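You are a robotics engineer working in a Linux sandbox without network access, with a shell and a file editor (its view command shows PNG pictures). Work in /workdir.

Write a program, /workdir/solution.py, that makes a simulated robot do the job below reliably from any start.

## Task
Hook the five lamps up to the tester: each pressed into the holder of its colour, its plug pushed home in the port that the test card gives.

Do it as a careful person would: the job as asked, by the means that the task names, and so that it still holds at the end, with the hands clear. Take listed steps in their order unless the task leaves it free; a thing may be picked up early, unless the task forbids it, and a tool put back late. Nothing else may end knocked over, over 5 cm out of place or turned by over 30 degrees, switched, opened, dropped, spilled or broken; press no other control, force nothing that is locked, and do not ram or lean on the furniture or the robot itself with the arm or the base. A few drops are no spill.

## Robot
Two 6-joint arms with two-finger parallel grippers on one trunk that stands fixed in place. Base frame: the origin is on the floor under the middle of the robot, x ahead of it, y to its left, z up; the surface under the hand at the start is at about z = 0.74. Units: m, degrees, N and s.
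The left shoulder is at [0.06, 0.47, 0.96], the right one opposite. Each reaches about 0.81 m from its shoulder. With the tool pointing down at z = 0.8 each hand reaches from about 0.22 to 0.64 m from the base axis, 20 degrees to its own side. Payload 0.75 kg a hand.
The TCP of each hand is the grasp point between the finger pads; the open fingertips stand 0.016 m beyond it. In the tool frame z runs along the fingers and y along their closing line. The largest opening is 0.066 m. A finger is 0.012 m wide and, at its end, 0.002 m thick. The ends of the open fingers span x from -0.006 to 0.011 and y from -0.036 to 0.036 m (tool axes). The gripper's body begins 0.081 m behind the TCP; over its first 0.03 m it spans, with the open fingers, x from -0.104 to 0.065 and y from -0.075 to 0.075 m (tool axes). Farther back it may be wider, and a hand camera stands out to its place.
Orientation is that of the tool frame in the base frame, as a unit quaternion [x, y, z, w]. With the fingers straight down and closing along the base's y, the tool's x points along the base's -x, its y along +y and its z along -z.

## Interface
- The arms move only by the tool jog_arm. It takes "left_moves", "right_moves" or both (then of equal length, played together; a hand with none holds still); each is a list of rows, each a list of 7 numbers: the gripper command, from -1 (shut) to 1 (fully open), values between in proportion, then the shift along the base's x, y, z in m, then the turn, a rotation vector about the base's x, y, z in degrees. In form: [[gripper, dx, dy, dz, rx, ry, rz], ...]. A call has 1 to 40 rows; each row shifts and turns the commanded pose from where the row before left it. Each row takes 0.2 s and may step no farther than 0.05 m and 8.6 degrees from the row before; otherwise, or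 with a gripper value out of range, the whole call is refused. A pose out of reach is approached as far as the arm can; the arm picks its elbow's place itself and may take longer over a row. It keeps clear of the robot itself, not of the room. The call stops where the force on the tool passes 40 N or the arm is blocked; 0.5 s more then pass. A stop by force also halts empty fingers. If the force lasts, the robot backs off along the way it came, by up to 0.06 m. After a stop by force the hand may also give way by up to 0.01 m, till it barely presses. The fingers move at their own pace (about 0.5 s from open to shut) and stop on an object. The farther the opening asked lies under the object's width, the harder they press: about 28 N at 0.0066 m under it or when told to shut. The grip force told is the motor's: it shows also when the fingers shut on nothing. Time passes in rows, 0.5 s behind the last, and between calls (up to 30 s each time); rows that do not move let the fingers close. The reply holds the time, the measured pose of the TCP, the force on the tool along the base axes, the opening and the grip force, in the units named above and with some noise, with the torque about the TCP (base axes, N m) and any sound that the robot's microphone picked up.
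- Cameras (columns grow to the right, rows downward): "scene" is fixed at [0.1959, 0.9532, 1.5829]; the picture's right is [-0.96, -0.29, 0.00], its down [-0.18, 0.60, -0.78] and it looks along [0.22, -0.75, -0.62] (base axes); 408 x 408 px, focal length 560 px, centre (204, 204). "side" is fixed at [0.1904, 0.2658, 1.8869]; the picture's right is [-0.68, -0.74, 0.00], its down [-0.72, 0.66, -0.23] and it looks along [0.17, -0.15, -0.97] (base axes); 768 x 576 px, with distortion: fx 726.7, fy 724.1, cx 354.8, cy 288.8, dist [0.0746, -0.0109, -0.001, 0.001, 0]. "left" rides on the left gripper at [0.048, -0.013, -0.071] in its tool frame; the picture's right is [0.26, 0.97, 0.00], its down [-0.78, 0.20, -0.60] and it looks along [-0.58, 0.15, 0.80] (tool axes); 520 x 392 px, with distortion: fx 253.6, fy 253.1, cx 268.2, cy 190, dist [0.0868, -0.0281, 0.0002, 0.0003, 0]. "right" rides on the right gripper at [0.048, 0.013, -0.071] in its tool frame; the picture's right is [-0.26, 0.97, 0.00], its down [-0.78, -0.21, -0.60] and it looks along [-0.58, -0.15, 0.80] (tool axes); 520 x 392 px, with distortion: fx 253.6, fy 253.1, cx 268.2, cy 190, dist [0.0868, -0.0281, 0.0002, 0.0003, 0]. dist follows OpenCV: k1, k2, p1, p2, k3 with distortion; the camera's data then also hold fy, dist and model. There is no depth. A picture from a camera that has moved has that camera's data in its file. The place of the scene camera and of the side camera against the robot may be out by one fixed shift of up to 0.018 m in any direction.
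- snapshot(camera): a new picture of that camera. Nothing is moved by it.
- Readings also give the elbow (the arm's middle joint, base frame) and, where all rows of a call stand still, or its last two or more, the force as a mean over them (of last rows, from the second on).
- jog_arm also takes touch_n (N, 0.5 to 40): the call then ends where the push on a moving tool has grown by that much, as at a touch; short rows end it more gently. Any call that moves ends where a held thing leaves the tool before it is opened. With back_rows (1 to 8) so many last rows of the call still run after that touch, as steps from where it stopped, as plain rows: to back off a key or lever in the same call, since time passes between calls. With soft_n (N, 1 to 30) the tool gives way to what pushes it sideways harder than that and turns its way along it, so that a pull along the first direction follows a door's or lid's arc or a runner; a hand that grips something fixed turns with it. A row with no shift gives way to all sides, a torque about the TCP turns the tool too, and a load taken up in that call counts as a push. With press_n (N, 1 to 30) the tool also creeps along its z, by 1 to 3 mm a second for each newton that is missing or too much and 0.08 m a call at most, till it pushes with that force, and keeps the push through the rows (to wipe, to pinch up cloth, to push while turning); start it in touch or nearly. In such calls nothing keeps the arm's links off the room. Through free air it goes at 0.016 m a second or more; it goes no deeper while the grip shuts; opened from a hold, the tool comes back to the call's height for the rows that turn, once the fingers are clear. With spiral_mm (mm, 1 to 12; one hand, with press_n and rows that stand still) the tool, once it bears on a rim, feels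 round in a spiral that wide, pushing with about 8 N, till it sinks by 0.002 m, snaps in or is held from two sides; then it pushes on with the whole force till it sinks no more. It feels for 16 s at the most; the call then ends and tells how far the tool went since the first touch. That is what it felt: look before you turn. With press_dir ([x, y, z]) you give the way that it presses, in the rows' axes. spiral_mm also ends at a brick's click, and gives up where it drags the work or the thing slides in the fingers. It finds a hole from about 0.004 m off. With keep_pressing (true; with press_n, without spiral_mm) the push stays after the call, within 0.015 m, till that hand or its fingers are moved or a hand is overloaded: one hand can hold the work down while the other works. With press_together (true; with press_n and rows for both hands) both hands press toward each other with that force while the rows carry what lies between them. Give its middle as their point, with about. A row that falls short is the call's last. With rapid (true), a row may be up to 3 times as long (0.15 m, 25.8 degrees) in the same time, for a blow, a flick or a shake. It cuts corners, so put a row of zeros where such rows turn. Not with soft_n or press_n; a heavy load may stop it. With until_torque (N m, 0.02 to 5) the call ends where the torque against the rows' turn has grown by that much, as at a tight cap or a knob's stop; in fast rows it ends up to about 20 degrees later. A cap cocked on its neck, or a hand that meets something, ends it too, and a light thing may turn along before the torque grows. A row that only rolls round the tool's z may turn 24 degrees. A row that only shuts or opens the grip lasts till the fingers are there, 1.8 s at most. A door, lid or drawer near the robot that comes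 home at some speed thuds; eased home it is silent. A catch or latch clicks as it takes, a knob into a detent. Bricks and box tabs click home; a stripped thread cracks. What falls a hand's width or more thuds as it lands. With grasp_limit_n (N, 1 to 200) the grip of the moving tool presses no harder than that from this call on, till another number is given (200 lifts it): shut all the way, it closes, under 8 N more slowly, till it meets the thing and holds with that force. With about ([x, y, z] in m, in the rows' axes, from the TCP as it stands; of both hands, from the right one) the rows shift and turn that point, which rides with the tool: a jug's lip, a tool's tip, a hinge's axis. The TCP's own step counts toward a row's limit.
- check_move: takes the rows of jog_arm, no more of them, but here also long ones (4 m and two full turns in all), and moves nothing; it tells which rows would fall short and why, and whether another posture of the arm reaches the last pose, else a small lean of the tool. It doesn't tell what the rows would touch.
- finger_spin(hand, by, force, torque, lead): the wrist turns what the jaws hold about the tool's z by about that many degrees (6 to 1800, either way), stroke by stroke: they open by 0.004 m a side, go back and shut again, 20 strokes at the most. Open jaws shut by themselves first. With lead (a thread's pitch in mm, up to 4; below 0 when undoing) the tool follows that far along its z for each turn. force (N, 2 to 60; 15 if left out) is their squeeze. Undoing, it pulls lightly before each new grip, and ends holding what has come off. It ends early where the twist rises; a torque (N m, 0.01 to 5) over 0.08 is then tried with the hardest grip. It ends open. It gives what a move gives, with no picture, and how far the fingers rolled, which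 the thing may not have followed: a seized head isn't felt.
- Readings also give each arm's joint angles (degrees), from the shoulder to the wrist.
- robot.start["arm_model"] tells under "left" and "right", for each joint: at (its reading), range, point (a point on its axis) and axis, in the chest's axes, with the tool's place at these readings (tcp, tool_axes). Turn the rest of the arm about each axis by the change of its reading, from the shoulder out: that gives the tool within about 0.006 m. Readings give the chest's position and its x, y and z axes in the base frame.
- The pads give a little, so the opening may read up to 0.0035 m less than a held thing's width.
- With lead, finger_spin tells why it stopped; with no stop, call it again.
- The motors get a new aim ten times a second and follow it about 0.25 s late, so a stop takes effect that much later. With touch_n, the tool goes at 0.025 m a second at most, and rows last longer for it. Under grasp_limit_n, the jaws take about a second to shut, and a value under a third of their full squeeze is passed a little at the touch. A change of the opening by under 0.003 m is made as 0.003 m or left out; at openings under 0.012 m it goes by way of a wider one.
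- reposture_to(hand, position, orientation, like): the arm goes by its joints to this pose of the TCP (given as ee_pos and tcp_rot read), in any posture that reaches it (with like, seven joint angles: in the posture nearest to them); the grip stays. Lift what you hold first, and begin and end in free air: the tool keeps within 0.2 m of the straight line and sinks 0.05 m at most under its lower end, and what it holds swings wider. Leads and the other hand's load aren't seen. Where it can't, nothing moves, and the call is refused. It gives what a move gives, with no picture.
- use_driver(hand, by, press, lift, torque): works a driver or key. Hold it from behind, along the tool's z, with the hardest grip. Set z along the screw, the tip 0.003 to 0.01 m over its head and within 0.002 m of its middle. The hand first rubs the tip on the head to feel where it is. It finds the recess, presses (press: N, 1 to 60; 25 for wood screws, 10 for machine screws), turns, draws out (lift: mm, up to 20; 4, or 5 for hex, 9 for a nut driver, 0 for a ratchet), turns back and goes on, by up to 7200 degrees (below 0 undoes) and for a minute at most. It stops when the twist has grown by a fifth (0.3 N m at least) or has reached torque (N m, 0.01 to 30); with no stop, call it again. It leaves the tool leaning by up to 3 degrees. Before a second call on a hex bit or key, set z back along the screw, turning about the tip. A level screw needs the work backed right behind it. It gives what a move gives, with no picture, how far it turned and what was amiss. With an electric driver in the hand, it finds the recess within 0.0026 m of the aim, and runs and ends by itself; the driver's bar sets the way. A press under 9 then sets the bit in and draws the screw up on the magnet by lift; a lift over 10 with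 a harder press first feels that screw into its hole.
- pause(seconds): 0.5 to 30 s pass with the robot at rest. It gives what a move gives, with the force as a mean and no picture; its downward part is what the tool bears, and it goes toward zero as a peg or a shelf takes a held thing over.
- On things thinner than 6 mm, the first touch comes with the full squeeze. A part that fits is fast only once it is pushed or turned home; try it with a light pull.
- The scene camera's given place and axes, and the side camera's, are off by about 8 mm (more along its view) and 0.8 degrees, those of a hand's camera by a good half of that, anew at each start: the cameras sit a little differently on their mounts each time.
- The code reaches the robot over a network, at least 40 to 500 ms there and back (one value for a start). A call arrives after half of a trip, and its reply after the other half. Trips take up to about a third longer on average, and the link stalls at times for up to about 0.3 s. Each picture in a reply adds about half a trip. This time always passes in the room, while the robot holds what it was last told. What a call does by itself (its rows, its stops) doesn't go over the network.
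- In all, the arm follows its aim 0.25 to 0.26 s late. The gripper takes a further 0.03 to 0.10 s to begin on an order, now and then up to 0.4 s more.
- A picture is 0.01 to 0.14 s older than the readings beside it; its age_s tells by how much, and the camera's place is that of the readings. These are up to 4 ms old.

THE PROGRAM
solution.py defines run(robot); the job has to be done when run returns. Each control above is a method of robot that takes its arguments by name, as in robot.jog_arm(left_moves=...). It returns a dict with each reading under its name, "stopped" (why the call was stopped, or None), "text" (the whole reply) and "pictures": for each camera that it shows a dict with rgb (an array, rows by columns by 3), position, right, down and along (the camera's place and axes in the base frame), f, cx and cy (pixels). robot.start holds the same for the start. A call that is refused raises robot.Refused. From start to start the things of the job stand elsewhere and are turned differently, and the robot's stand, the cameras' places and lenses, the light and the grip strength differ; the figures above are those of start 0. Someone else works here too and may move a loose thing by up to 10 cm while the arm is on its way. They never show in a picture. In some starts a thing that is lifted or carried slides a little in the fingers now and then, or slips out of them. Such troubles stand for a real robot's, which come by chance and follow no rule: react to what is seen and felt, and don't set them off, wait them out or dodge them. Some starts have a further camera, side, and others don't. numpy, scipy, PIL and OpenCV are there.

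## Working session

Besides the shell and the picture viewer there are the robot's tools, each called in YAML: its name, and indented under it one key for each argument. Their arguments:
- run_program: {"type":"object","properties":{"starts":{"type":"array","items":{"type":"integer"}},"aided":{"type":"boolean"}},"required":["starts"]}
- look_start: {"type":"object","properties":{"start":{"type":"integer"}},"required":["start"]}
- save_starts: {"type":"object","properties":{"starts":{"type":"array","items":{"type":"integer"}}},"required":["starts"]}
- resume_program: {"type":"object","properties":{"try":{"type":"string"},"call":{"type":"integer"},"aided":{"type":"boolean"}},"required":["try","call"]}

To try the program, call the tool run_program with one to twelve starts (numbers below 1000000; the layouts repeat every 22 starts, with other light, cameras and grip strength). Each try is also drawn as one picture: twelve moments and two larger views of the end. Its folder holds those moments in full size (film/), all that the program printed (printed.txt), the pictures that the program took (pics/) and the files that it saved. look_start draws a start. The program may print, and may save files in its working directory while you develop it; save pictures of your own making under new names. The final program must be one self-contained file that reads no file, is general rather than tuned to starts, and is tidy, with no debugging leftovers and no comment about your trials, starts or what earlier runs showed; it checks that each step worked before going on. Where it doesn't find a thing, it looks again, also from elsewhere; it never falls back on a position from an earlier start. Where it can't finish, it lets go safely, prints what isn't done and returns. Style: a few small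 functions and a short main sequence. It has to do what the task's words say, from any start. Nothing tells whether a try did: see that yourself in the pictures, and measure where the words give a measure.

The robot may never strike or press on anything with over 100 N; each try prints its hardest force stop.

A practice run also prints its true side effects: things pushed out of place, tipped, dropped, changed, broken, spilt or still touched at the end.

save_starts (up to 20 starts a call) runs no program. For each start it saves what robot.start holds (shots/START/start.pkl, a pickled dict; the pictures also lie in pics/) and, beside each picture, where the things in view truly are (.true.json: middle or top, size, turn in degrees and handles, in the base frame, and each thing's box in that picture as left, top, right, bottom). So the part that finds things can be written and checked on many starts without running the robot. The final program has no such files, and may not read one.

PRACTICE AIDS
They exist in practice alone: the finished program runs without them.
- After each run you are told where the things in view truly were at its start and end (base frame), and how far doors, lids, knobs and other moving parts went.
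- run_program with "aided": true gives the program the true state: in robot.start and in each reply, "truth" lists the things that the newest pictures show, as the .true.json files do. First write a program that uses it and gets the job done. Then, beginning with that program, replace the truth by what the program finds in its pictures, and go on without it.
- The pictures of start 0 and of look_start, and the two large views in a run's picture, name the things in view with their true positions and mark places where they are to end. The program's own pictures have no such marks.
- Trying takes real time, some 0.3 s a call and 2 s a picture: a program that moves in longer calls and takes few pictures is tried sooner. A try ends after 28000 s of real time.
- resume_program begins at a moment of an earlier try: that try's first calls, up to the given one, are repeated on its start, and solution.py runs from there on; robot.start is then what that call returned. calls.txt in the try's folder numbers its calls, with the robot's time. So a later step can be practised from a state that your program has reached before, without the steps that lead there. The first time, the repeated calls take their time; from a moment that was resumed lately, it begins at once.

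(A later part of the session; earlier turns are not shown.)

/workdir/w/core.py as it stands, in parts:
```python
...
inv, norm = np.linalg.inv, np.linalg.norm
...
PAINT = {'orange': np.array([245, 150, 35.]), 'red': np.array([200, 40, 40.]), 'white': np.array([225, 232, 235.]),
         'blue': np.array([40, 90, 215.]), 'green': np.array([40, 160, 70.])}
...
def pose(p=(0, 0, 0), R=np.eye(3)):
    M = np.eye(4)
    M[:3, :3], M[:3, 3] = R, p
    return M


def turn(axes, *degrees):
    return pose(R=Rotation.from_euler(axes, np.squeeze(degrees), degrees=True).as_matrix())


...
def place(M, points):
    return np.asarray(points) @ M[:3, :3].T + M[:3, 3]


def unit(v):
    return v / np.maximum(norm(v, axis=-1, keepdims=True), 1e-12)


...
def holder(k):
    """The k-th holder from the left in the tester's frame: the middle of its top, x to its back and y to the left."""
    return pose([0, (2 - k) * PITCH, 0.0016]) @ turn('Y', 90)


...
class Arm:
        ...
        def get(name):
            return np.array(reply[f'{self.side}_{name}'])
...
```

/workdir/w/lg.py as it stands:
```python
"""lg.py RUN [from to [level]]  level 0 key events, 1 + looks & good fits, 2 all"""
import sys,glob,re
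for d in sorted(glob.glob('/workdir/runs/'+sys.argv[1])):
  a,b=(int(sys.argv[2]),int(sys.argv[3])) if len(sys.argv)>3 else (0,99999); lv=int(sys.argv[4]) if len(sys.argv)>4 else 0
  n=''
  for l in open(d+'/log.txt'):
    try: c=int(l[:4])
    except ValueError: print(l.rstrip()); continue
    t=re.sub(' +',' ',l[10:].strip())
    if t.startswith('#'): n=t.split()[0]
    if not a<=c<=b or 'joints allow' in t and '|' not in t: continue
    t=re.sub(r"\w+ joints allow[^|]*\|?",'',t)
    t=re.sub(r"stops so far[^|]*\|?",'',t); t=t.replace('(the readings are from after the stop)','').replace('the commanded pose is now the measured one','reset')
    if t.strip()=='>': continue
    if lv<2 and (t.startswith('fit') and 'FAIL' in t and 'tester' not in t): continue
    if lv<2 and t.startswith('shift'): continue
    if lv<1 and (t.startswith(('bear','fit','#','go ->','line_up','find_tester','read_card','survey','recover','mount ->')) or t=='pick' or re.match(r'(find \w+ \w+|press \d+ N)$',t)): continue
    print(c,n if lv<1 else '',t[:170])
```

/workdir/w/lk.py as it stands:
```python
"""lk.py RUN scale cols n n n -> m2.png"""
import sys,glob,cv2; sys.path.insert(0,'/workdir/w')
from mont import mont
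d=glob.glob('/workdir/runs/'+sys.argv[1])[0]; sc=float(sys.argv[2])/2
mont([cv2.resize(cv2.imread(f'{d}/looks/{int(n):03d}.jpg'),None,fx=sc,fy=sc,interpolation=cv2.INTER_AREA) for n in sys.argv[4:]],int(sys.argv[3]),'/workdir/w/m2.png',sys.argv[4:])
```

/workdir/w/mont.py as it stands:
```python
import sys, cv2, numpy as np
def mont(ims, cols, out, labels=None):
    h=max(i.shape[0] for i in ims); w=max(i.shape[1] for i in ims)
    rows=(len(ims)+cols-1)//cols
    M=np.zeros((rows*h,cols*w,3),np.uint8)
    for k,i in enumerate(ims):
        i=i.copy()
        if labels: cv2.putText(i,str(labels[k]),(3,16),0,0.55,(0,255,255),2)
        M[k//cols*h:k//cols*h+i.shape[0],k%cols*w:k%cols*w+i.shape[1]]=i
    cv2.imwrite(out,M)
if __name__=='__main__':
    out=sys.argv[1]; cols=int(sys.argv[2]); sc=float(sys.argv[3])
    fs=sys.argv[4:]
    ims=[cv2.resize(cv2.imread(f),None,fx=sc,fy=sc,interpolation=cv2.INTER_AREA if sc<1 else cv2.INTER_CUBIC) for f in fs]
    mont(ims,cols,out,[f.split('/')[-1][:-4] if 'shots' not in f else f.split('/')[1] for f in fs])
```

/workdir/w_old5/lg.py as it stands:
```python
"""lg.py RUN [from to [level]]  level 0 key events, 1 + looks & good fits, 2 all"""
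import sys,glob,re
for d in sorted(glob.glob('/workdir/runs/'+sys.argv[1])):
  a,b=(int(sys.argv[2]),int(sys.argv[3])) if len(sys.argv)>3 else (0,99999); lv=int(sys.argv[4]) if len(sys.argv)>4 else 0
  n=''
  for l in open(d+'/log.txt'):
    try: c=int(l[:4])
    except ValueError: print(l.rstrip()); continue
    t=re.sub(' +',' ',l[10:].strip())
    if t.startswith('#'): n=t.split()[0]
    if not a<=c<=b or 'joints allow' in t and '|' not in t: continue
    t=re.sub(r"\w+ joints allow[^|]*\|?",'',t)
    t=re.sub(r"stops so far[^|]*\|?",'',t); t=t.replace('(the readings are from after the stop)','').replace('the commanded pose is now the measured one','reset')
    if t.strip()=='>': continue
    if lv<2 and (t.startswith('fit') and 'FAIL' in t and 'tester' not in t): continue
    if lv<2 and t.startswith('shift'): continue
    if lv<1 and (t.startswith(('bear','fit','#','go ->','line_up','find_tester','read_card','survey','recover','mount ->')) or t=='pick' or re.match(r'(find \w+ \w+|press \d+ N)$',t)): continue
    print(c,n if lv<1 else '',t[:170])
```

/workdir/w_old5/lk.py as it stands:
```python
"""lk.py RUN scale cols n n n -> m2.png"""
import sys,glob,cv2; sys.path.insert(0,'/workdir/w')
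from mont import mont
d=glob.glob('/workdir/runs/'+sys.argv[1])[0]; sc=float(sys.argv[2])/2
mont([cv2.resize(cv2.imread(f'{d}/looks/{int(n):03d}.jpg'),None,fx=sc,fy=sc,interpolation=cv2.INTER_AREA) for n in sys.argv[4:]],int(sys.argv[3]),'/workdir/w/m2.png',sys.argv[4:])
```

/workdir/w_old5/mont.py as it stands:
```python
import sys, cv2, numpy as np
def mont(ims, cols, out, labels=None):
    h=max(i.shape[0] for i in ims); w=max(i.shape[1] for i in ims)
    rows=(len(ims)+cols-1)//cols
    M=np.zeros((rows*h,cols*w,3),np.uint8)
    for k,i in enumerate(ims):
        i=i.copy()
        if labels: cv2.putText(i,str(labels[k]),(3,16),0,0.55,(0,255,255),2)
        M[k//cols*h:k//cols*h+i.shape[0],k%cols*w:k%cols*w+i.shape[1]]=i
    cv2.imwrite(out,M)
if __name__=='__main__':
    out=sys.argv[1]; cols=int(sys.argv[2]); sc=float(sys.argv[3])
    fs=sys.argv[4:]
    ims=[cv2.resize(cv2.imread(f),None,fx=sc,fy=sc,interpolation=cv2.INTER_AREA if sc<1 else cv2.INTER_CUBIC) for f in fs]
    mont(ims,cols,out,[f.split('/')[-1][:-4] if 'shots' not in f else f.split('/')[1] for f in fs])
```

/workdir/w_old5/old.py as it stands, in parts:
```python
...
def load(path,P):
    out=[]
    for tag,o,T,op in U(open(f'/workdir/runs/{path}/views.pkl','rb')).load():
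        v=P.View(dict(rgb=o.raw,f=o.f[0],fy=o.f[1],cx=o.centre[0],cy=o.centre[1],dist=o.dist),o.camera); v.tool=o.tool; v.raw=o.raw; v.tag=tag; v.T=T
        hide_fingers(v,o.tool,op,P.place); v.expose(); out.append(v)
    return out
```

```bash
cd /workdir && python3 w/lg.py '026*' 0 9999 0
```

```text
15 #6 mount =========== orange lamp
15 #6 plan -> right cost 1.74 angle 125 rolls -30,-10 goal (0,96,2 h0 e-90)
17 #7 plan -> right cost 1.73 angle 125 rolls -30,-10 goal (0,96,2 h0 e-90)
19 #7 land -> off [-1.1 0.7 0.5 0.4 -0.4 -0.3]
21 #8 land -> off [1.0 0.2 0.2 0.8 -0.2 -0.3]
22 #8 pick -> opening 0.0194 off [-0.2 0.0 -1.1 -0.0 0.0 0.0]
29 #9 land -> off [-0.4 -0.4 -0.1 -0.2 -0.0 0.2]
31 #10 land -> off [0.9 0.7 1.4 0.4 -0.0 0.1]
32 #11 push [-22.0 -1.9 -0.5 0.2 0.1 -0.4] q [ 49. 40. 79. -33. 43. 73.] F [ 0.4 -1.4 3.4]
35 #11 poke [0. 0.] 1 (-1.3 -0.9 -0.1) (3.1 -0.5 1.3) (10.3 -1.8 -0.2)
41 #11 poke [1.5 0. ] 2 (-2.9 1.6 0.3) (-0.1 3.1 1.1) (0.3 4.0 1.0) (0.6 4.6 1.0)
47 #11 poke [0.8 1.3] 2 (-1.3 0.3 1.2) (0.5 1.3 2.5) (0.6 1.7 2.7) (0.7 2.2 2.6)
52 #11 poke [-0.7 1.3] 1 (-2.5 -0.6 0.5) (0.7 -0.1 1.4) (0.9 0.4 1.7) (1.0 0.6 1.5)
57 #11 poke [-1.5 0. ] 1 (-2.3 -0.3 -0.3) (1.6 -0.8 0.0) (1.8 -0.2 0.3) (1.9 0.4 0.5)
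62 #11 poke [-0.8 -1.3] 1 (-1.6 -0.9 -1.9) (2.6 -0.2 -1.0) (2.8 0.5 -0.7) (3.1 0.6 -1.6)
68 #11 poke [ 0.8 -1.3] 3 (-2.7 2.4 -0.9) (4.2 2.7 -0.1) (4.7 2.8 -0.0)
73 #11 poke [3. 0.] 2 (-1.2 2.7 -0.1) (5.2 3.2 -0.6) (5.6 3.2 -0.8)
77 #11 poke [2.1 2.1] 1 (-2.3 1.4 2.1) (5.8 1.8 1.5) (6.0 1.9 1.5)
83 #11 poke [0. 3.] 3 (-3.7 0.5 3.2) (3.2 0.5 3.6) (6.1 0.1 3.0)
87 #11 poke [-2.1 2.1] 2 (-1.3 -3.0 2.4) (7.1 -3.8 2.7)
92 #11 poke [-3. 0.] 3 (-0.7 -2.4 -0.1) (7.5 -2.7 -0.4)
95 #11 poke [-2.1 -2.1] 1 (-1.7 -2.1 -1.7) (7.2 -3.3 -1.5)
101 #11 poke [-0. -3.] 3 (-3.1 1.6 -2.3) (5.2 0.7 -2.6) (8.3 -0.5 -3.7)
107 #11 poke [ 2.1 -2.1] 3 (-1.8 2.9 -3.2) (4.6 3.5 -2.3) (8.9 2.5 -2.8)
111 #11 poke [0. 0.] 1 (-2.5 -0.6 0.1) (4.5 -0.3 0.7) (9.4 -1.9 -0.1)
115 #11 end [ 25.5 -1.6 -10.3]
115 #11 push -> True snapped False [11.8 0.5 -10.1 0.0 1.5 -1.0]
118 #12 seated -> None true [0.497, -0.072, 0.806] tilt 90 rel [-2.1 96.3 38. ] tester [0.489, -0.168] -96.0
118 #12 plan -> right cost 0.66 angle 120 rolls -20,-10 goal (0,96,2 h0 e-90)
120 #13 plan -> right cost 1.04 angle 120 rolls -180,-10 goal (0,96,2 h0 e-90)
122 #14 plan -> right cost 0.59 angle 120 rolls -180,-10 goal (0,96,2 h0 e-90)
124 #14 land -> off [0.9 0.5 1.2 0.4 -0.3 -0.1]
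127 #15 land -> off [-1.0 0.5 0.3 -0.0 -0.2 -0.0]
128 #15 pick -> opening 0.0197 off [1.7 0.0 -0.0 -0.0 -0.0 0.0]
136 #16 land -> off [-0.1 0.6 -0.2 -0.5 0.6 0.1]
137 #17 push [-22.5 0.4 -2.7 0.0 -0.6 0.4] q [ 49. 40. 80. -33. 41. 73.] F [ 2.1 -0.4 3.5]
141 #17 poke [0. 0.] 2 (-2.4 -0.4 0.9) (2.8 0.1 1.7) (8.4 -1.2 1.4)
148 #17 poke [1.5 0. ] 3 (-4.4 4.0 0.4) (0.5 4.8 1.6) (0.7 5.1 1.9) (0.7 5.3 2.0)
154 #17 poke [0.8 1.3] 2 (-1.2 1.4 0.8) (0.6 2.8 2.3) (0.8 3.2 2.7) (0.9 3.2 2.8)
159 #17 poke [-0.7 1.3] 1 (-1.9 -1.3 1.6) (0.9 0.6 2.4) (0.8 1.2 2.8) (0.8 1.3 2.8)
163 #17 poke [-1.5 0. ] 2 (-1.1 -2.1 -0.5) (6.8 -2.0 -0.1)
168 #17 poke [-0.8 -1.3] 1 (-1.3 -1.0 -0.9) (2.2 -1.0 -0.7) (2.4 -0.9 -0.6) (6.9 -2.4 -1.2)
175 #17 poke [ 0.8 -1.3] 3 (-3.0 3.0 -1.2) (1.5 3.5 -0.2) (1.6 4.4 0.4) (1.7 4.5 0.5)
181 #17 poke [3. 0.] 2 (-2.4 2.2 -0.8) (1.5 3.5 -0.0) (1.5 3.8 -0.1) (1.6 4.0 -0.0)
188 #17 poke [2.1 2.1] 3 (-0.9 2.0 2.7) (1.1 4.0 3.7) (1.2 4.3 3.9) (1.3 4.3 3.9)
195 #17 poke [0. 3.] 3 (-1.1 0.3 2.3) (1.5 2.5 3.4) (1.6 3.0 3.9) (1.7 3.1 3.7)
200 #17 poke [-2.1 2.1] 1 (-1.6 -2.0 1.7) (1.8 -0.6 2.2) (2.0 -0.4 2.4) (2.0 -0.2 2.5)
205 #17 poke [-3. 0.] 1 (-1.0 -3.2 0.2) (2.0 -1.7 0.4) (2.2 -1.3 0.6) (2.5 -1.2 0.1)
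211 #17 poke [-2.1 -2.1] 3 (-2.4 -1.5 -2.1) (3.4 -1.5 -1.5) (7.1 -2.5 -2.8)
216 #17 poke [-0. -3.] 1 (-2.3 0.2 -3.0) (2.6 0.9 -2.3) (2.8 1.1 -2.0) (2.9 1.1 -2.0)
223 #17 poke [ 2.1 -2.1] 3 (-2.2 2.6 -0.9) (2.1 3.6 -0.6) (2.2 3.9 -0.4) (2.3 4.0 -0.4)
229 #17 poke [0. 0.] 2 (-1.4 -0.9 0.9) (2.2 -0.4 1.3) (2.3 0.2 1.8) (2.3 0.3 1.6)
234 #17 poke [0. 0.] 1 (-1.4 -2.0 1.4) (2.5 -1.2 1.4) (2.6 -1.0 1.4) (2.8 -0.7 1.3)
239 #17 poke [0. 0.] 1 (-0.9 -1.4 1.4) (2.5 -0.1 2.0) (2.5 0.1 2.3) (2.6 0.4 2.3)
244 #17 poke [0. 0.] 1 (-1.8 -1.0 1.8) (2.2 -0.9 2.1) (2.4 -0.3 2.3) (2.4 0.1 2.5)
249 #17 poke [0. 0.] 1 (-2.0 -1.0 2.3) (2.1 -0.1 2.6) (2.2 0.6 3.1) (2.4 0.8 3.0)
254 #17 poke [0. 0.] 1 (-2.4 -1.2 2.1) (2.3 0.1 2.3) (2.4 0.5 2.6) (2.4 0.5 2.6)
255 #17 push -> False snapped False [-10.4 -3.1 -3.2 -0.4 0.5 -0.4]
261 #18 land -> off [0.2 1.4 0.5 -0.9 0.7 0.1]
265 #19 land -> off [-1.6 0.3 -0.0 -0.6 1.0 -0.2]
266 #20 push [-23.7 -1.9 2.2 0.0 -1.3 0.7] q [ 45. 45. 67. -11. 54. 51.] F [ 1.5 -0.4 3.8]
270 #20 poke [0. 0.] 2 (-1.4 0.2 -0.3) (1.7 -0.2 1.1) (9.6 -2.2 1.2)
277 #20 poke [1.5 0. ] 3 (-2.0 1.5 -0.1) (0.6 2.9 1.5) (0.8 3.2 2.0) (0.8 3.3 1.9)
284 #20 poke [0.8 1.3] 3 (-1.5 0.5 1.4) (0.8 2.4 2.9) (0.8 2.4 3.2) (0.9 2.4 3.2)
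289 #20 poke [-0.7 1.3] 1 (-2.4 -1.0 1.1) (1.2 0.3 1.2) (1.3 0.2 1.3) (1.3 0.2 1.3)
293 #20 poke [-1.5 0. ] 1 (-2.0 -2.2 -0.6) (3.8 -2.3 -1.0) (7.7 -2.7 -0.8)
297 #20 poke [-0.8 -1.3] 1 (-1.4 -0.7 -1.6) (1.9 -1.4 -1.4) (7.0 -2.9 -2.1)
302 #20 poke [ 0.8 -1.3] 1 (-1.7 0.1 -1.6) (1.9 0.2 -0.8) (2.1 0.3 -0.7) (2.2 0.5 -0.7)
307 #20 poke [3. 0.] 1 (-1.1 3.3 -0.8) (1.8 4.9 0.5) (2.0 5.1 0.7) (2.1 5.5 0.8)
314 #20 poke [2.1 2.1] 3 (-1.9 1.4 2.0) (1.6 2.9 3.5) (1.5 3.9 4.0) (1.6 4.0 4.0)
319 #20 poke [0. 3.] 1 (-1.3 -0.1 2.2) (1.5 1.9 3.6) (1.7 2.2 4.0) (1.7 2.4 3.9)
324 #20 poke [-2.1 2.1] 1 (-2.2 -3.1 2.5) (1.3 -1.8 2.9) (1.5 -1.8 2.9) (1.7 -1.6 3.0)
329 #20 poke [-3. 0.] 1 (-2.4 -3.3 -0.4) (2.7 -2.1 -1.1) (2.8 -1.8 -1.1) (3.0 -1.8 -1.1)
334 #20 poke [-2.1 -2.1] 1 (-1.8 -2.0 -1.8) (3.0 -1.9 -1.1) (3.1 -1.9 -1.0) (3.2 -1.9 -1.0)
339 #20 poke [-0. -3.] 1 (-1.1 0.3 -3.3) (2.6 0.7 -2.1) (2.6 0.8 -1.8) (2.7 1.0 -1.9)
346 #20 poke [ 2.1 -2.1] 3 (-3.5 2.0 -1.8) (2.7 2.7 -1.2) (2.7 3.6 -0.8) (2.7 3.7 -0.9)
353 #20 poke [0. 0.] 3 (-0.6 -3.9 1.4) (2.4 -2.3 2.5) (2.6 -2.2 2.7) (2.5 -2.2 2.6)
360 #20 poke [0. 0.] 3 (-4.9 -0.1 2.0) (2.3 0.8 1.8) (2.5 0.9 2.0) (2.6 0.9 2.1)
365 #20 poke [0. 0.] 1 (-1.2 -2.2 0.5) (2.3 -1.7 0.8) (2.6 -0.9 1.2) (2.8 -0.8 1.2)
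372 #20 poke [0. 0.] 3 (0.3 -2.5 1.0) (2.5 -0.7 2.7) (2.7 -0.5 3.0) (2.7 -0.2 3.0)
378 #20 poke [0. 0.] 2 (-1.4 -2.6 2.1) (2.5 -2.3 2.9) (2.7 -2.0 3.0) (2.7 -1.9 3.1)
385 #20 poke [0. 0.] 3 (-1.6 -1.8 1.1) (2.6 -0.6 2.0) (2.8 -0.4 2.1) (2.9 -0.3 2.2)
386 #20 push -> False snapped False [-10.7 -4.7 -6.1 -0.1 -0.0 -0.5]
393 #21 land -> off [0.1 -1.7 -1.2 0.2 -0.5 0.0]
396 #22 land -> off [-0.7 -0.1 -0.6 -0.3 -0.5 -0.5]
397 #23 push [-23.3 0.1 -0.4 -0.5 0.6 0.2] q [45. 45. 65. -9. 56. 49.] F [ 1.2 -0.2 3.3]
403 #23 poke [0. 0.] 3 (-2.5 1.2 0.6) (2.7 2.5 1.5) (2.9 2.9 1.8) (3.1 3.0 1.9)
410 #23 poke [1.5 0. ] 3 (-3.4 2.8 0.4) (3.0 3.0 1.2) (3.1 3.2 1.4) (3.2 3.3 1.5)
415 #23 poke [0.8 1.3] 1 (-1.5 0.1 1.7) (2.6 0.6 2.7) (2.9 0.7 2.8) (2.9 0.8 2.8)
421 #23 poke [-0.7 1.3] 2 (-1.4 -1.8 0.8) (2.9 -0.3 2.4) (3.0 0.0 2.6) (3.1 0.1 2.7)
426 #23 poke [-1.5 0. ] 1 (-2.1 -0.3 0.3) (3.1 -0.5 0.6) (3.2 -0.5 0.7) (3.3 -0.5 0.7)
432 #23 poke [-0.8 -1.3] 2 (-1.2 -1.0 -1.6) (3.4 -0.6 -1.2) (3.6 -0.5 -1.2) (3.7 -0.6 -1.2)
439 #23 poke [ 0.8 -1.3] 3 (-3.8 1.7 1.1) (3.1 2.8 1.1) (3.2 3.3 1.3) (3.4 3.4 1.4)
444 #23 poke [3. 0.] 1 (-1.5 3.6 -1.0) (3.1 5.0 0.3) (3.3 5.1 0.6) (3.5 5.5 0.8)
450 #23 poke [2.1 2.1] 2 (-2.8 3.0 2.4) (3.2 3.0 2.9) (3.4 3.2 3.2) (3.4 3.3 3.2)
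455 #23 poke [0. 3.] 1 (-3.1 0.3 3.4) (2.7 0.3 4.2) (2.9 0.6 4.5) (3.0 0.9 4.7)
461 #23 poke [-2.1 2.1] 2 (-2.9 -2.6 2.0) (2.9 -1.8 1.9) (3.1 -1.1 2.4) (3.1 -1.3 2.3)
467 #23 poke [-3. 0.] 2 (-1.0 -3.2 -0.4) (3.0 -1.8 -0.1) (3.3 -1.8 -0.0) (3.4 -1.6 -0.2)
473 #23 poke [-2.1 -2.1] 2 (-2.0 -2.8 -1.7) (3.9 -2.2 -1.3) (4.1 -2.1 -1.1) (4.2 -2.0 -1.1)
480 #23 poke [-0. -3.] 3 (-4.0 3.1 -1.9) (4.0 2.5 -1.6) (4.2 2.6 -1.4) (4.3 2.6 -1.5)
487 #23 poke [ 2.1 -2.1] 3 (-1.0 1.8 -2.1) (3.9 3.1 -1.1) (4.1 3.4 -0.8) (4.2 3.6 -0.8)
493 #23 poke [0. 0.] 2 (-1.9 -0.9 0.0) (3.5 -0.5 0.8) (3.8 -0.3 0.9) (3.9 -0.3 0.9)
500 #23 poke [0. 0.] 3 (-3.6 1.0 1.0) (3.8 0.7 1.9) (4.1 0.8 2.2) (4.2 1.0 2.2)
506 #23 poke [0. 0.] 2 (-2.4 1.2 -0.2) (3.8 1.5 0.7) (4.0 1.7 1.0) (4.1 1.9 1.1)
511 #23 poke [0. 0.] 1 (-1.4 0.5 1.0) (3.6 0.9 2.1) (3.8 1.0 2.2) (3.9 1.2 2.4)
516 #23 poke [0. 0.] 1 (-1.7 -0.2 0.6) (3.8 0.1 0.9) (4.0 0.4 1.2) (4.1 0.5 1.4)
522 #23 poke [0. 0.] 2 (-1.9 -0.4 -0.3) (4.0 1.4 0.3) (3.8 1.9 0.6) (3.9 1.9 0.6)
523 #23 push -> False snapped False [-9.4 -2.9 -4.2 -0.5 1.8 -1.5]
524 #23 set_down
527 #23 land -> off [-0.8 0.5 -0.5 0.0 -0.1 -0.2]
535 #26 find -> (296,-169,749 h138 e6)true [0.323, -0.185, 0.751] tilt 90 rel [-162.9 -31.3 -17. ] tester [0.488, -0.168] -95.0
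535 #26 plan -> right cost 2.30 angle 195 rolls -180,-180 goal (-140,-80,-44 h-50 e0)
543 #30 find -> (296,-169,748 h138 e7)true [0.323, -0.185, 0.751] tilt 90 rel [-162.9 -31.3 -17. ] tester [0.488, -0.168] -95.0
543 #30 plan -> right cost 2.31 angle 195 rolls -180,-180 goal (-140,-80,-44 h-50 e0)
551 #34 find -> (296,-169,749 h137 e7)true [0.323, -0.185, 0.751] tilt 90 rel [-162.9 -31.3 -17. ] tester [0.488, -0.168] -95.0
551 #34 plan -> right cost 2.30 angle 195 rolls -180,-180 goal (-140,-80,-44 h-50 e0)
559 #38 find -> (296,-170,749 h137 e6)true [0.323, -0.185, 0.751] tilt 90 rel [-162.9 -31.3 -17. ] tester [0.488, -0.168] -95.0
559 #38 plan -> right cost 2.30 angle 195 rolls -180,-180 goal (-140,-80,-44 h-50 e0)
567 #42 find -> (296,-169,749 h137 e7)true [0.323, -0.185, 0.751] tilt 90 rel [-162.9 -31.3 -17. ] tester [0.488, -0.168] -95.0
567 #42 plan -> right cost 2.30 angle 195 rolls -180,-180 goal (-140,-80,-44 h-50 e0)
569 #43 plan -> right cost 2.33 angle 195 rolls -180,-180 goal (-140,-80,-44 h-50 e0)
570 #43 land -> off [0.7 -0.2 -2.1 0.0 -0.0 0.1]
572 #44 land -> off [0.4 0.2 -0.9 0.2 0.3 0.2]
573 #44 pick -> opening 0.0221 off [-0.6 0.0 -0.8 -0.0 0.0 -0.0]
574 #44 set_down
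577 #44 land -> off [-0.7 -1.2 -2.0 -0.9 -0.1 0.1]
579 #44 mount =========== orange plug
581 #45 find -> (389,-141,746 h50 e1)true [0.395, -0.154, 0.746] tilt 90 rel [-93.9 5.8 -22. ] tester [0.488, -0.168] -95.0
581 #45 plan -> right cost 1.40 angle 20 rolls 0,-10 goal (-56,0,-29 h0 e0)
583 #46 plan -> right cost 1.21 angle 20 rolls 0,-10 goal (-56,0,-29 h0 e0)
585 #46 land -> off [-0.1 -1.1 1.1 0.4 -0.6 -0.2]
587 #47 land -> off [1.1 0.5 0.4 1.0 -0.6 -0.2]
588 #47 pick -> opening 0.0112 off [0.0 0.0 0.1 0.0 -0.0 0.0]
594 #48 land -> off [-0.5 1.5 -0.9 -0.3 -0.0 -0.1]
596 #49 land -> off [0.9 -0.8 -0.4 -0.2 0.2 0.3]
597 #50 push [-22.4 3.5 1.1 0.2 0.4 -0.1] q [ 51. 33. 100. -24. 46. 76.] F [-6.5 -4.8 2.9]
600 #50 poke [0. 0.] 1 (-1.9 -1.0 -0.6) (5.2 0.9 -0.1) (6.9 1.8 -0.2)
605 #50 poke [1.5 0. ] 2 (-1.4 1.5 0.3) (5.2 2.0 -0.5) (6.8 1.8 -0.2)
609 #50 poke [0.8 1.3] 1 (-3.0 0.8 1.8) (5.0 0.7 1.4) (6.9 2.3 1.7)
613 #50 poke [-0.7 1.3] 1 (-2.1 -1.3 0.3) (6.0 0.3 0.9) (6.9 2.0 1.6)
617 #50 poke [-1.5 0. ] 1 (-1.6 -1.9 -0.8) (5.3 -0.5 -0.0) (7.6 1.8 0.8)
621 #50 poke [-0.8 -1.3] 1 (-2.2 -1.2 -0.9) (5.3 -0.5 -0.1) (7.1 1.7 0.9)
625 #50 poke [ 0.8 -1.3] 1 (-1.8 0.8 -1.9) (5.0 1.7 -1.1) (6.8 1.7 -1.0)
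629 #50 poke [3. 0.] 1 (-2.6 3.5 0.1) (4.4 4.6 -0.7) (6.7 2.9 -0.3)
633 #50 poke [2.1 2.1] 1 (-1.0 2.8 2.5) (4.4 4.0 2.1) (5.2 3.3 1.2)
637 #50 poke [0. 3.] 1 (-2.4 -0.9 3.2) (4.9 1.5 3.3) (5.6 2.4 2.8)
643 #50 poke [-2.1 2.1] 3 (-2.2 -1.6 2.6) (5.4 -0.9 1.7) (5.4 -0.9 1.6)
647 #50 poke [-3. 0.] 1 (-2.3 -2.8 -0.1) (5.6 -2.4 0.6) (5.8 -2.2 0.4)
652 #50 poke [-2.1 -2.1] 2 (-2.5 -1.8 -2.5) (5.6 -0.4 -1.7) (5.7 -0.5 -2.5)
657 #50 poke [-0. -3.] 2 (-1.2 0.1 -2.6) (5.5 1.7 -4.3) (5.6 1.7 -4.3)
661 #50 poke [ 2.1 -2.1] 1 (-1.7 2.8 -1.8) (5.4 3.7 -2.9) (5.5 3.7 -3.0)
666 #50 poke [0. 0.] 2 (-1.8 2.5 -0.7) (5.5 2.6 0.1) (5.7 2.9 0.1)
673 #50 end [19.7 5.7 1.6]
673 #50 push -> True snapped False [10.7 5.1 2.4 -0.4 -1.2 0.9]
676 #51 seated -> True true [0.424, -0.161, 0.767] tilt 87 rel [-72.2 -1.6 -1. ] tester [0.496, -0.167] -96.0
676 #51 cpu 73
12 #5 mount =========== orange lamp
12 #5 plan -> left cost 0.63 angle 120 rolls -20,-10 goal (0,96,2 h0 e-90)
14 #6 plan -> left cost 0.61 angle 120 rolls -20,-10 goal (0,96,2 h0 e-90)
16 #6 land -> off [0.1 0.4 -0.2 -0.3 -0.5 0.1]
18 #7 land -> off [0.3 -0.5 0.1 -0.6 -0.6 0.3]
19 #7 pick -> opening 0.0195 off [0.5 -0.0 1.1 0.0 -0.0 0.0]
25 #8 land -> off [0.5 0.2 0.2 0.6 0.5 0.8]
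28 #9 land -> off [0.3 0.4 -0.7 -0.2 -0.1 -0.4]
29 #10 push [-24.5 -0.8 -0.5 -0.3 0.2 0.1] q [ 44. 46. 63. -20. 49. 45.] F [-3.5 2.8 2.4]
34 #10 poke [0. 0.] 3 (-2.5 0.2 0.4) (2.1 0.2 0.6) (11.3 -0.2 -1.2)
39 #10 poke [1.5 0. ] 1 (-1.7 2.4 0.1) (0.6 1.6 2.2) (0.7 1.4 2.6) (0.9 1.2 2.8)
45 #10 poke [0.8 1.3] 2 (-1.5 0.7 0.8) (0.7 0.2 3.0) (0.7 -0.1 4.1) (0.9 -0.3 4.4)
51 #10 poke [-0.7 1.3] 2 (-2.1 -1.6 0.8) (0.8 -1.8 2.8) (0.9 -2.0 3.1) (1.1 -2.1 3.3)
56 #10 poke [-1.5 0. ] 1 (-1.4 -1.7 0.5) (0.8 -2.1 2.3) (0.8 -2.5 3.5) (0.9 -2.6 3.6)
60 #10 poke [-0.8 -1.3] 1 (-2.1 -1.0 -0.9) (2.5 -0.6 -0.5) (11.6 -0.5 -1.8)
65 #10 poke [ 0.8 -1.3] 1 (-1.6 1.2 -0.6) (0.7 1.0 0.9) (0.9 0.7 1.6) (1.0 0.5 1.6)
71 #10 poke [3. 0.] 2 (-2.3 3.7 0.5) (0.8 3.0 2.7) (1.0 2.9 3.2) (1.1 2.8 3.2)
77 #10 poke [2.1 2.1] 2 (-2.0 2.6 2.7) (1.0 1.8 5.1) (1.1 1.1 6.5) (1.3 1.0 6.6)
82 #10 poke [0. 3.] 1 (-0.8 0.3 3.3) (1.0 -1.0 6.0) (1.1 -1.4 6.9) (1.3 -1.4 7.0)
89 #10 poke [-2.1 2.1] 3 (-1.9 -2.0 2.7) (1.0 -2.5 4.2) (1.2 -2.6 4.3) (1.4 -2.7 4.5)
94 #10 poke [-3. 0.] 1 (-2.0 -1.9 0.2) (1.1 -2.2 1.9) (1.2 -2.4 3.1) (1.3 -2.5 3.1)
100 #10 poke [-2.1 -2.1] 3 (-1.0 -2.1 -3.4) (3.8 -0.5 -1.7) (10.4 -0.2 -2.1)
106 #10 poke [-0. -3.] 2 (-1.8 -0.7 -3.4) (1.0 -0.9 -1.5) (1.2 -1.1 -1.1) (1.3 -1.1 -1.1)
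113 #10 poke [ 2.1 -2.1] 3 (-4.2 0.6 -0.9) (1.0 0.4 1.3) (1.2 0.2 1.6) (1.4 0.1 1.8)
120 #10 poke [0. 0.] 3 (-1.7 -0.6 -1.4) (1.0 -0.6 -0.1) (1.4 -1.0 1.0) (1.5 -1.1 1.1)
125 #10 poke [0. 0.] 1 (-2.6 -0.9 -0.9) (1.1 -0.9 0.9) (1.3 -1.4 1.3) (1.4 -1.3 1.2)
132 #10 poke [0. 0.] 3 (-2.2 -1.2 -0.7) (0.8 -1.8 2.9) (1.0 -1.9 3.3) (1.2 -2.0 3.4)
139 #10 poke [0. 0.] 3 (-2.1 0.1 -0.3) (1.0 -0.7 0.8) (1.0 -1.0 1.2) (1.2 -1.1 1.2)
145 #10 poke [0. 0.] 2 (-2.9 -0.1 -1.2) (1.0 -0.4 0.4) (1.2 -0.8 1.1) (1.3 -0.8 1.1)
150 #10 poke [0. 0.] 1 (-2.2 -0.4 -0.4) (1.3 -0.6 1.0) (1.4 -0.9 1.4) (1.5 -0.9 1.4)
151 #10 push -> False snapped False [-12.8 3.3 -4.8 -0.6 1.3 0.5]
159 #11 land -> off [0.0 1.2 -0.8 -0.3 -0.3 -0.2]
162 #12 land -> off [0.9 0.6 0.2 0.6 -0.2 0.4]
163 #13 push [-22.5 -1.1 0.0 0.5 0.5 -0.9] q [ 42. 51. 51. -11. 61. 37.] F [ 1.3 -2.4 2.8]
166 #13 poke [0. 0.] 1 (-1.8 0.3 -0.2) (5.3 0.1 0.4) (11.5 -0.2 -0.9)
171 #13 poke [1.5 0. ] 1 (-1.3 1.5 -0.6) (1.2 1.0 1.1) (1.5 0.8 1.8) (1.4 0.6 1.9)
178 #13 poke [0.8 1.3] 3 (-2.3 0.1 1.4) (1.2 -1.6 4.2) (1.4 -1.9 4.8) (1.5 -1.9 4.7)
183 #13 poke [-0.7 1.3] 1 (-1.6 -1.9 0.9) (1.1 -3.4 4.2) (1.3 -3.6 4.7) (1.4 -3.6 4.6)
190 #13 poke [-1.5 0. ] 3 (-3.1 -1.9 0.3) (1.4 -2.8 1.9) (1.6 -2.7 2.0) (1.8 -2.9 2.1)
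194 #13 poke [-0.8 -1.3] 1 (-1.7 -1.2 -2.0) (1.6 -1.6 -0.6) (9.9 -0.7 -2.8)
199 #13 poke [ 0.8 -1.3] 1 (-2.3 1.2 -0.5) (1.7 0.3 1.1) (1.8 0.3 1.0) (1.9 0.2 1.2)
206 #13 poke [3. 0.] 3 (0.2 4.1 -1.2) (1.3 2.7 1.7) (1.5 2.5 2.2) (1.7 2.3 2.2)
211 #13 poke [2.1 2.1] 1 (-1.2 2.1 1.8) (1.5 0.7 4.9) (1.7 0.3 6.1) (1.9 0.2 6.2)
217 #13 poke [0. 3.] 2 (-1.8 0.0 2.0) (1.5 -0.4 3.2) (1.6 -0.7 3.5) (1.8 -0.8 3.6)
222 #13 poke [-2.1 2.1] 1 (-2.6 -2.7 2.3) (1.6 -2.9 3.5) (1.8 -3.0 3.6) (1.9 -3.0 3.8)
227 #13 poke [-3. 0.] 1 (-1.1 -2.9 0.4) (1.5 -3.5 2.2) (1.6 -3.8 2.6) (1.7 -3.8 2.7)
232 #13 poke [-2.1 -2.1] 1 (-1.5 -2.7 -1.7) (1.7 -3.1 -0.3) (1.8 -3.3 0.3) (2.0 -3.3 0.3)
237 #13 poke [-0. -3.] 1 (-2.3 0.1 -1.7) (2.0 -0.5 -0.7) (2.1 -0.7 -0.4) (2.2 -0.7 -0.3)
244 #13 poke [ 2.1 -2.1] 3 (-3.2 1.8 -1.0) (1.8 0.6 0.8) (2.0 0.4 0.8) (2.2 0.4 1.0)
250 #13 poke [0. 0.] 2 (-2.2 0.1 -1.0) (1.8 -0.7 0.9) (2.0 -1.2 2.1) (2.1 -1.4 2.1)
257 #13 poke [0. 0.] 3 (0.2 1.0 -2.0) (2.0 -0.0 0.3) (2.3 -0.7 1.0) (2.4 -0.8 1.1)
263 #13 poke [0. 0.] 2 (-1.8 -0.2 -0.4) (1.8 -1.0 1.5) (2.1 -1.5 2.7) (2.2 -1.6 2.8)
269 #13 poke [0. 0.] 2 (-1.4 -0.3 -1.0) (2.1 -0.6 0.1) (2.2 -0.7 0.4) (2.4 -0.7 0.5)
274 #13 poke [0. 0.] 1 (-2.4 -1.1 -1.0) (2.0 -1.5 0.1) (2.2 -1.6 0.3) (2.3 -1.6 0.3)
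279 #13 poke [0. 0.] 1 (-1.5 0.0 -0.9) (2.3 -0.7 0.7) (2.4 -0.8 0.7) (2.6 -0.9 1.0)
280 #13 push -> False snapped False [-11.8 2.8 -4.8 0.1 1.8 -0.3]
284 #14 > left hand out of reach, approached as far as the arm can: row 2 (row 2: the arm is stretched; short by 0.005 m and 1.0 degrees)
286 #14 > left hand out of reach, approached as far as the arm can: row 1 (row 1: the arm is stretched; short by 0.006 m and 0.0 degrees)
288 #14 > left hand out of reach, approached as far as the arm can: row 1 (row 1: the arm is stretched; short by 0.007 m and 0.0 degrees)
288 #14 land -> off [1.9 4.5 -8.9 0.4 0.3 -0.1]
291 #15 > left hand out of reach, approached as far as the arm can: row 1 (row 1: the arm is stretched; short by 0.008 m and 0.0 degrees)
292 #15 > left hand out of reach, approached as far as the arm can: row 1 (row 1: joint 2 at its end (1 is at the shoulder); short by 0.008 m and 0.0 degrees)
293 #15 land -> off [4.1 3.0 9.7 0.1 0.4 0.5]
294 #16 push [-14.0 -3.9 -1.5 0.6 -3.1 0.3] q [40. 67. 20. -5. 85. 32.] F [ 12.2 -11.1 -0.9]
300 #16 poke [0. 0.] 3 (-3.4 0.8 0.4) (2.1 0.4 -0.2) (2.0 0.5 -0.5) (6.2 0.3 -1.0)
307 #16 poke [1.5 0. ] 3 (0.4 1.6 -1.0) (0.4 0.8 0.8) (0.5 0.7 0.7) (0.7 0.7 0.9)
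314 #16 poke [0.8 1.3] 3 (-2.4 0.4 1.6) (0.2 -0.0 2.3) (0.3 0.2 1.6) (0.7 0.6 1.0)
317 #16 > left hand out of reach, approached as far as the arm can: row 1 (row 1: joint 2 at its end (1 is at the shoulder); short by 0.004 m and 0.0 degrees)
321 #16 poke [-0.7 1.3] 3 (2.6 -4.0 -0.4) (2.7 -4.9 1.2) (2.8 -4.9 1.5) (3.0 -5.0 1.7)
328 #16 poke [-1.5 0. ] 3 (-0.4 -0.2 0.1) (3.1 -0.7 1.3) (3.1 -0.7 1.0) (3.4 -0.8 1.2)
333 #16 poke [-0.8 -1.3] 2 (-2.3 -0.2 -0.7) (3.6 0.1 -1.5) (7.2 1.1 -4.1)
338 #16 poke [ 0.8 -1.3] 3 (3.8 2.0 -3.0) (9.4 1.4 -4.0)
345 #16 poke [3. 0.] 3 (2.8 3.6 -2.3) (3.1 2.3 -0.4) (3.1 3.1 -1.5) (3.2 3.1 -1.5)
347 #16 > left hand out of reach, approached as far as the arm can: row 1 (row 1: joint 2 at its end (1 is at the shoulder); short by 0.004 m and 0.0 degrees)
352 #16 poke [2.1 2.1] 3 (0.3 5.3 3.7) (3.5 5.1 4.1) (3.7 5.4 3.3) (3.8 5.5 3.0)
355 #16 > left hand out of reach, approached as far as the arm can: row 1 (row 1: joint 2 at its end (1 is at the shoulder); short by 0.005 m and 0.0 degrees)
359 #16 poke [0. 3.] 3 (4.0 -4.3 -0.3) (3.9 -5.2 1.2) (4.0 -5.2 1.5) (4.1 -5.4 1.6)
366 #16 poke [-2.1 2.1] 3 (-13.7 -3.1 4.5) (4.5 -2.3 1.8) (3.2 -2.0 -0.7) (3.3 0.1 -1.7)
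372 #16 poke [-3. 0.] 3 (-24.6 -5.6 6.0) (4.5 -3.1 -0.2) (4.7 -2.8 -1.3)
379 #16 poke [-2.1 -2.1] 3 (3.9 -3.7 -3.8) (4.0 -4.1 -1.5) (4.1 -4.1 -1.8) (4.3 -4.1 -1.6)
384 #16 poke [-0. -3.] 3 (10.0 1.0 -6.2) (10.3 0.9 -6.2)
389 #16 poke [ 2.1 -2.1] 1 (-2.4 1.9 -1.7) (4.3 2.3 -1.6) (3.4 2.2 -3.7) (4.9 2.2 -3.9)
393 #16 poke [0. 0.] 1 (-1.1 1.0 -1.3) (4.4 0.7 -0.9) (4.7 0.7 -3.2)
403 #16 > heard: snap
404 #16 end [22.8 0.6 -4.8]
404 #16 push -> True snapped True [9.1 1.3 -5.1 0.6 -1.6 0.3]
407 #17 seated -> True true [0.549, 0.09, 0.807] tilt 0 rel [-0.1 96.2 39. ] tester [0.521, -0.002] -107.0
407 #17 mount =========== orange plug
408 #17 > left hand out of reach, approached as far as the arm can: row 1 (row 1: the arm is stretched; short by 0.009 m and 0.0 degrees)
410 #18 find -> (373,8,745 h-100 e0)true [0.371, 0.039, 0.746] tilt 90 rel [-155.4 -4.6 -22. ] tester [0.521, -0.002] -107.0
410 #18 plan -> left cost 0.86 angle 30 rolls 0,0 goal (-56,0,-29 h0 e0)
412 #19 plan -> left cost 0.86 angle 25 rolls 0,0 goal (-56,0,-29 h0 e0)
414 #19 land -> off [-0.5 0.3 0.3 -0.4 -0.4 -0.1]
416 #20 land -> off [-0.3 0.0 -0.7 -0.6 -1.3 -0.2]
417 #20 pick -> opening 0.0109 off [0.6 0.0 0.3 0.0 0.0 0.0]
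423 #21 land -> off [-0.1 0.2 -0.1 0.6 0.2 -0.3]
425 #22 land -> off [0.6 -0.2 0.3 0.1 0.3 -0.8]
426 #23 push [-19.4 0.7 -0.6 -0.0 -0.1 0.7] q [ 57. 45. 78. -26. 37. 56.] F [-6.9 10.1 3.6]
429 #23 poke [0. 0.] 1 (-1.7 -0.1 0.4) (4.3 1.0 -0.7) (5.5 1.3 -0.8)
433 #23 poke [1.5 0. ] 1 (-2.3 1.1 -0.0) (3.7 0.9 -0.6) (5.4 1.4 -0.6)
437 #23 poke [0.8 1.3] 1 (-1.6 0.4 1.2) (4.5 1.1 -0.2) (5.5 1.3 -0.1)
441 #23 poke [-0.7 1.3] 1 (-2.3 -0.2 0.8) (4.2 0.8 0.2) (5.3 1.0 -0.1)
445 #23 poke [-1.5 0. ] 1 (-1.4 -1.2 0.5) (3.3 -1.0 -1.0) (5.8 0.9 -0.3)
449 #23 poke [-0.8 -1.3] 1 (-2.1 -0.0 -1.1) (3.4 -0.5 -1.5) (5.7 0.9 -0.6)
453 #23 poke [ 0.8 -1.3] 1 (-2.2 0.2 -1.4) (4.5 0.8 -1.0) (5.7 1.2 -0.9)
457 #23 poke [3. 0.] 1 (-1.5 3.0 -0.6) (4.4 1.2 -0.8) (5.0 1.6 -0.6)
461 #23 poke [2.1 2.1] 1 (-1.8 2.6 2.0) (3.7 1.2 1.2) (4.9 1.5 1.0)
465 #23 poke [0. 3.] 1 (-1.3 0.1 2.1) (4.6 0.9 1.9) (5.8 1.3 1.9)
470 #23 poke [-2.1 2.1] 1 (-2.3 -2.1 1.9) (3.0 -2.4 -0.0) (3.1 -2.4 -0.3) (3.3 -2.3 -0.4)
475 #23 poke [-3. 0.] 1 (-2.1 -3.2 -0.0) (3.1 -4.0 -2.3) (3.2 -3.8 -2.4) (3.3 -3.7 -2.4)
480 #23 poke [-2.1 -2.1] 1 (-1.7 -1.5 -1.9) (2.7 -1.9 -4.1) (2.9 -1.8 -4.2) (3.0 -1.7 -4.3)
485 #23 poke [-0. -3.] 1 (-2.3 -0.6 -3.3) (2.9 -1.0 -4.6) (3.0 -0.9 -4.8) (3.1 -0.8 -4.9)
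490 #23 poke [ 2.1 -2.1] 1 (-2.0 2.0 -2.4) (2.8 1.2 -3.7) (3.0 1.4 -3.8) (3.0 1.5 -4.0)
495 #23 poke [0. 0.] 1 (-1.9 0.8 -1.1) (2.8 -0.7 -2.5) (2.9 -0.7 -2.9) (2.9 -0.5 -2.9)
500 #23 poke [0. 0.] 1 (-2.2 0.6 -1.2) (3.2 0.1 -1.1) (3.3 0.2 -1.3) (3.3 0.3 -1.2)
505 #23 poke [0. 0.] 1 (-1.4 1.2 -1.1) (3.8 0.3 -0.5) (3.9 0.5 -0.4) (6.4 1.2 0.7)
509 #23 > heard: snap
510 #23 end [14.6 0.7 -0.1]
510 #23 push -> True snapped True [5.6 0.8 -0.3 1.2 -1.0 -0.6]
513 #24 seated -> True true [0.457, 0.017, 0.767] tilt 88 rel [-69. -0.2 -1. ] tester [0.523, -0.003] -107.0
513 #24 cpu 36
```

```bash
cd /workdir
python3 w/lk.py '026_start10' 0.9 3 11 12 23 26 27 51; python3 w/lg.py '026_start10' 535 538 2 | cut -c1-120
```

```text
535  #26 look right [ 297. -148. 931.] [ 58. 9. 105. -9. 62. 61.]
535  fit orange lamp 0.36 (308,-180,762 h0 e-90) FAIL
535  fit orange lamp 0.70 (296,-169,749 h138 e6) d[-1.7 2.4 -1.6 0.2 -6.4 5.5]
535  fit orange lamp 0.26 (345,-136,750 h180 e0) FAIL
535  fit orange lamp 0.41 (356,-138,762 h0 e-90) FAIL
535  find -> (296,-169,749 h138 e6)true [0.323, -0.185, 0.751] tilt 90 rel [-162.9 -31.3 -17. ] tester [0.488, -0.168] -
535  plan -> right cost 2.30 angle 195 rolls -180,-180 goal (-140,-80,-44 h-50 e0)
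537  #27 look right [ 299. -167. 852.] [ 56. 17. 109. -11. 55. 105.]
537  fit orange lamp 0.26 (353,-142,750 h180 e0) FAIL
537  fit orange lamp 0.59 (303,-176,748 h136 e7) d[-1.6 3.0 -2.0 0.2 -7.1 4.4]
537  fit orange lamp 0.27 (314,-178,762 h0 e-90) FAIL
537  recover
537  find orange lamp
```

View /workdir/w/m2.png

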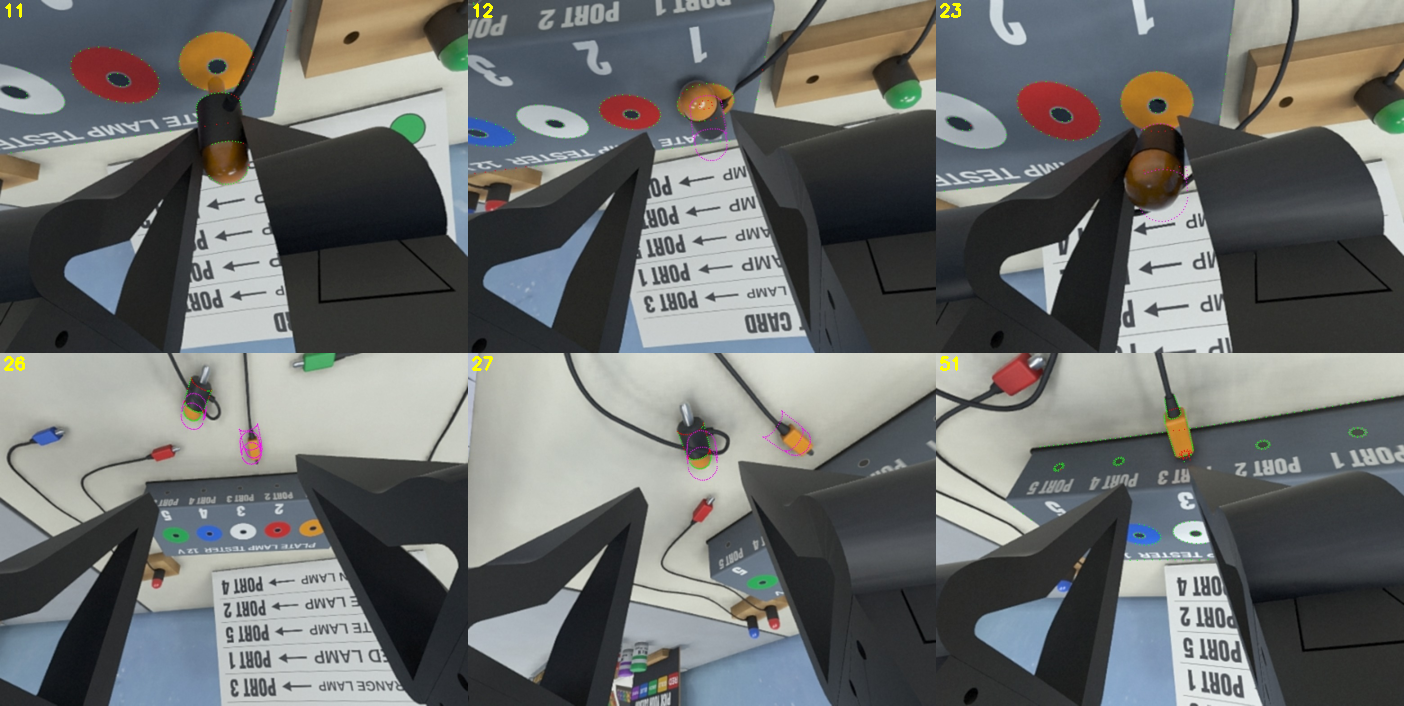

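```bash
cd /workdir/w && cat > t32.py <<'E'
import json,glob,numpy as np
from core import *
for s in range(22):
    T={}
    for f in glob.glob(f'/workdir/shots/{s}/**/*.true.json',recursive=True):
        d=json.load(open(f)); d=d if isinstance(d,list) else d.get('things',d)
        for t in d: T[t['name']]=t
    t=T.get('lamp tester'); 
    if not t: print(s,'no tester'); continue
    M=pose(t['centre'])@turn('Z',(t['yaw']+180)%180-90); o=f"{s} T {t['centre'][:2]} {(t['yaw']+180)%180-90:.0f}"
    for k,c in enumerate(PAINT):
        p=T.get(c+' lamp plug'); l=T.get(c+' plate lamp')
        if not p: o+=f' {c}?'; continue
        p=np.array(p['centre'][:2]); h=place(M,holder(k)[:3,3])[:2]; q=h+unit(p-h)*min(norm(p-h),.30)
        if q[0]<.25 or p[0]<.23: o+=f" | {c} {p.round(2)}->{q.round(2)} lamp {np.round(l['centre'][:2],2) if l else None}"
    print(o)
E
python3 t32.py
```

```text
0 no tester
1 T [0.496, -0.068] 4
2 no tester
3 T [0.521, -0.002] -17
4 T [0.491, -0.154] 8 | blue [ 0.2  -0.26]->[ 0.2  -0.26] lamp [ 0.45 -0.41]
5 T [0.427, -0.018] -6 | red [ 0.24 -0.09]->[ 0.24 -0.09] lamp [ 0.47 -0.21] | white [0.2 0.2]->[0.21 0.19] lamp [0.48 0.28] | blue [ 0.19 -0.2 ]->[ 0.19 -0.2 ] lamp [ 0.48 -0.27]
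6 T [0.507, -0.058] -12 | white [0.23 0.11]->[0.25 0.1 ] lamp [0.48 0.25]
7 no tester
8 no tester
9 T [0.533, -0.059] -15
10 no tester
11 no tester
12 no tester
13 no tester
14 no tester
15 T [0.501, 0.01] -5
16 no tester
17 T [0.487, 0.051] 9 | white [0.2  0.28]->[0.25 0.24] lamp [0.46 0.41] | blue [ 0.2 -0.1]->[ 0.21 -0.1 ] lamp [ 0.47 -0.22]
18 no tester
19 T [0.504, -0.041] -12
20 no tester
21 no tester
```

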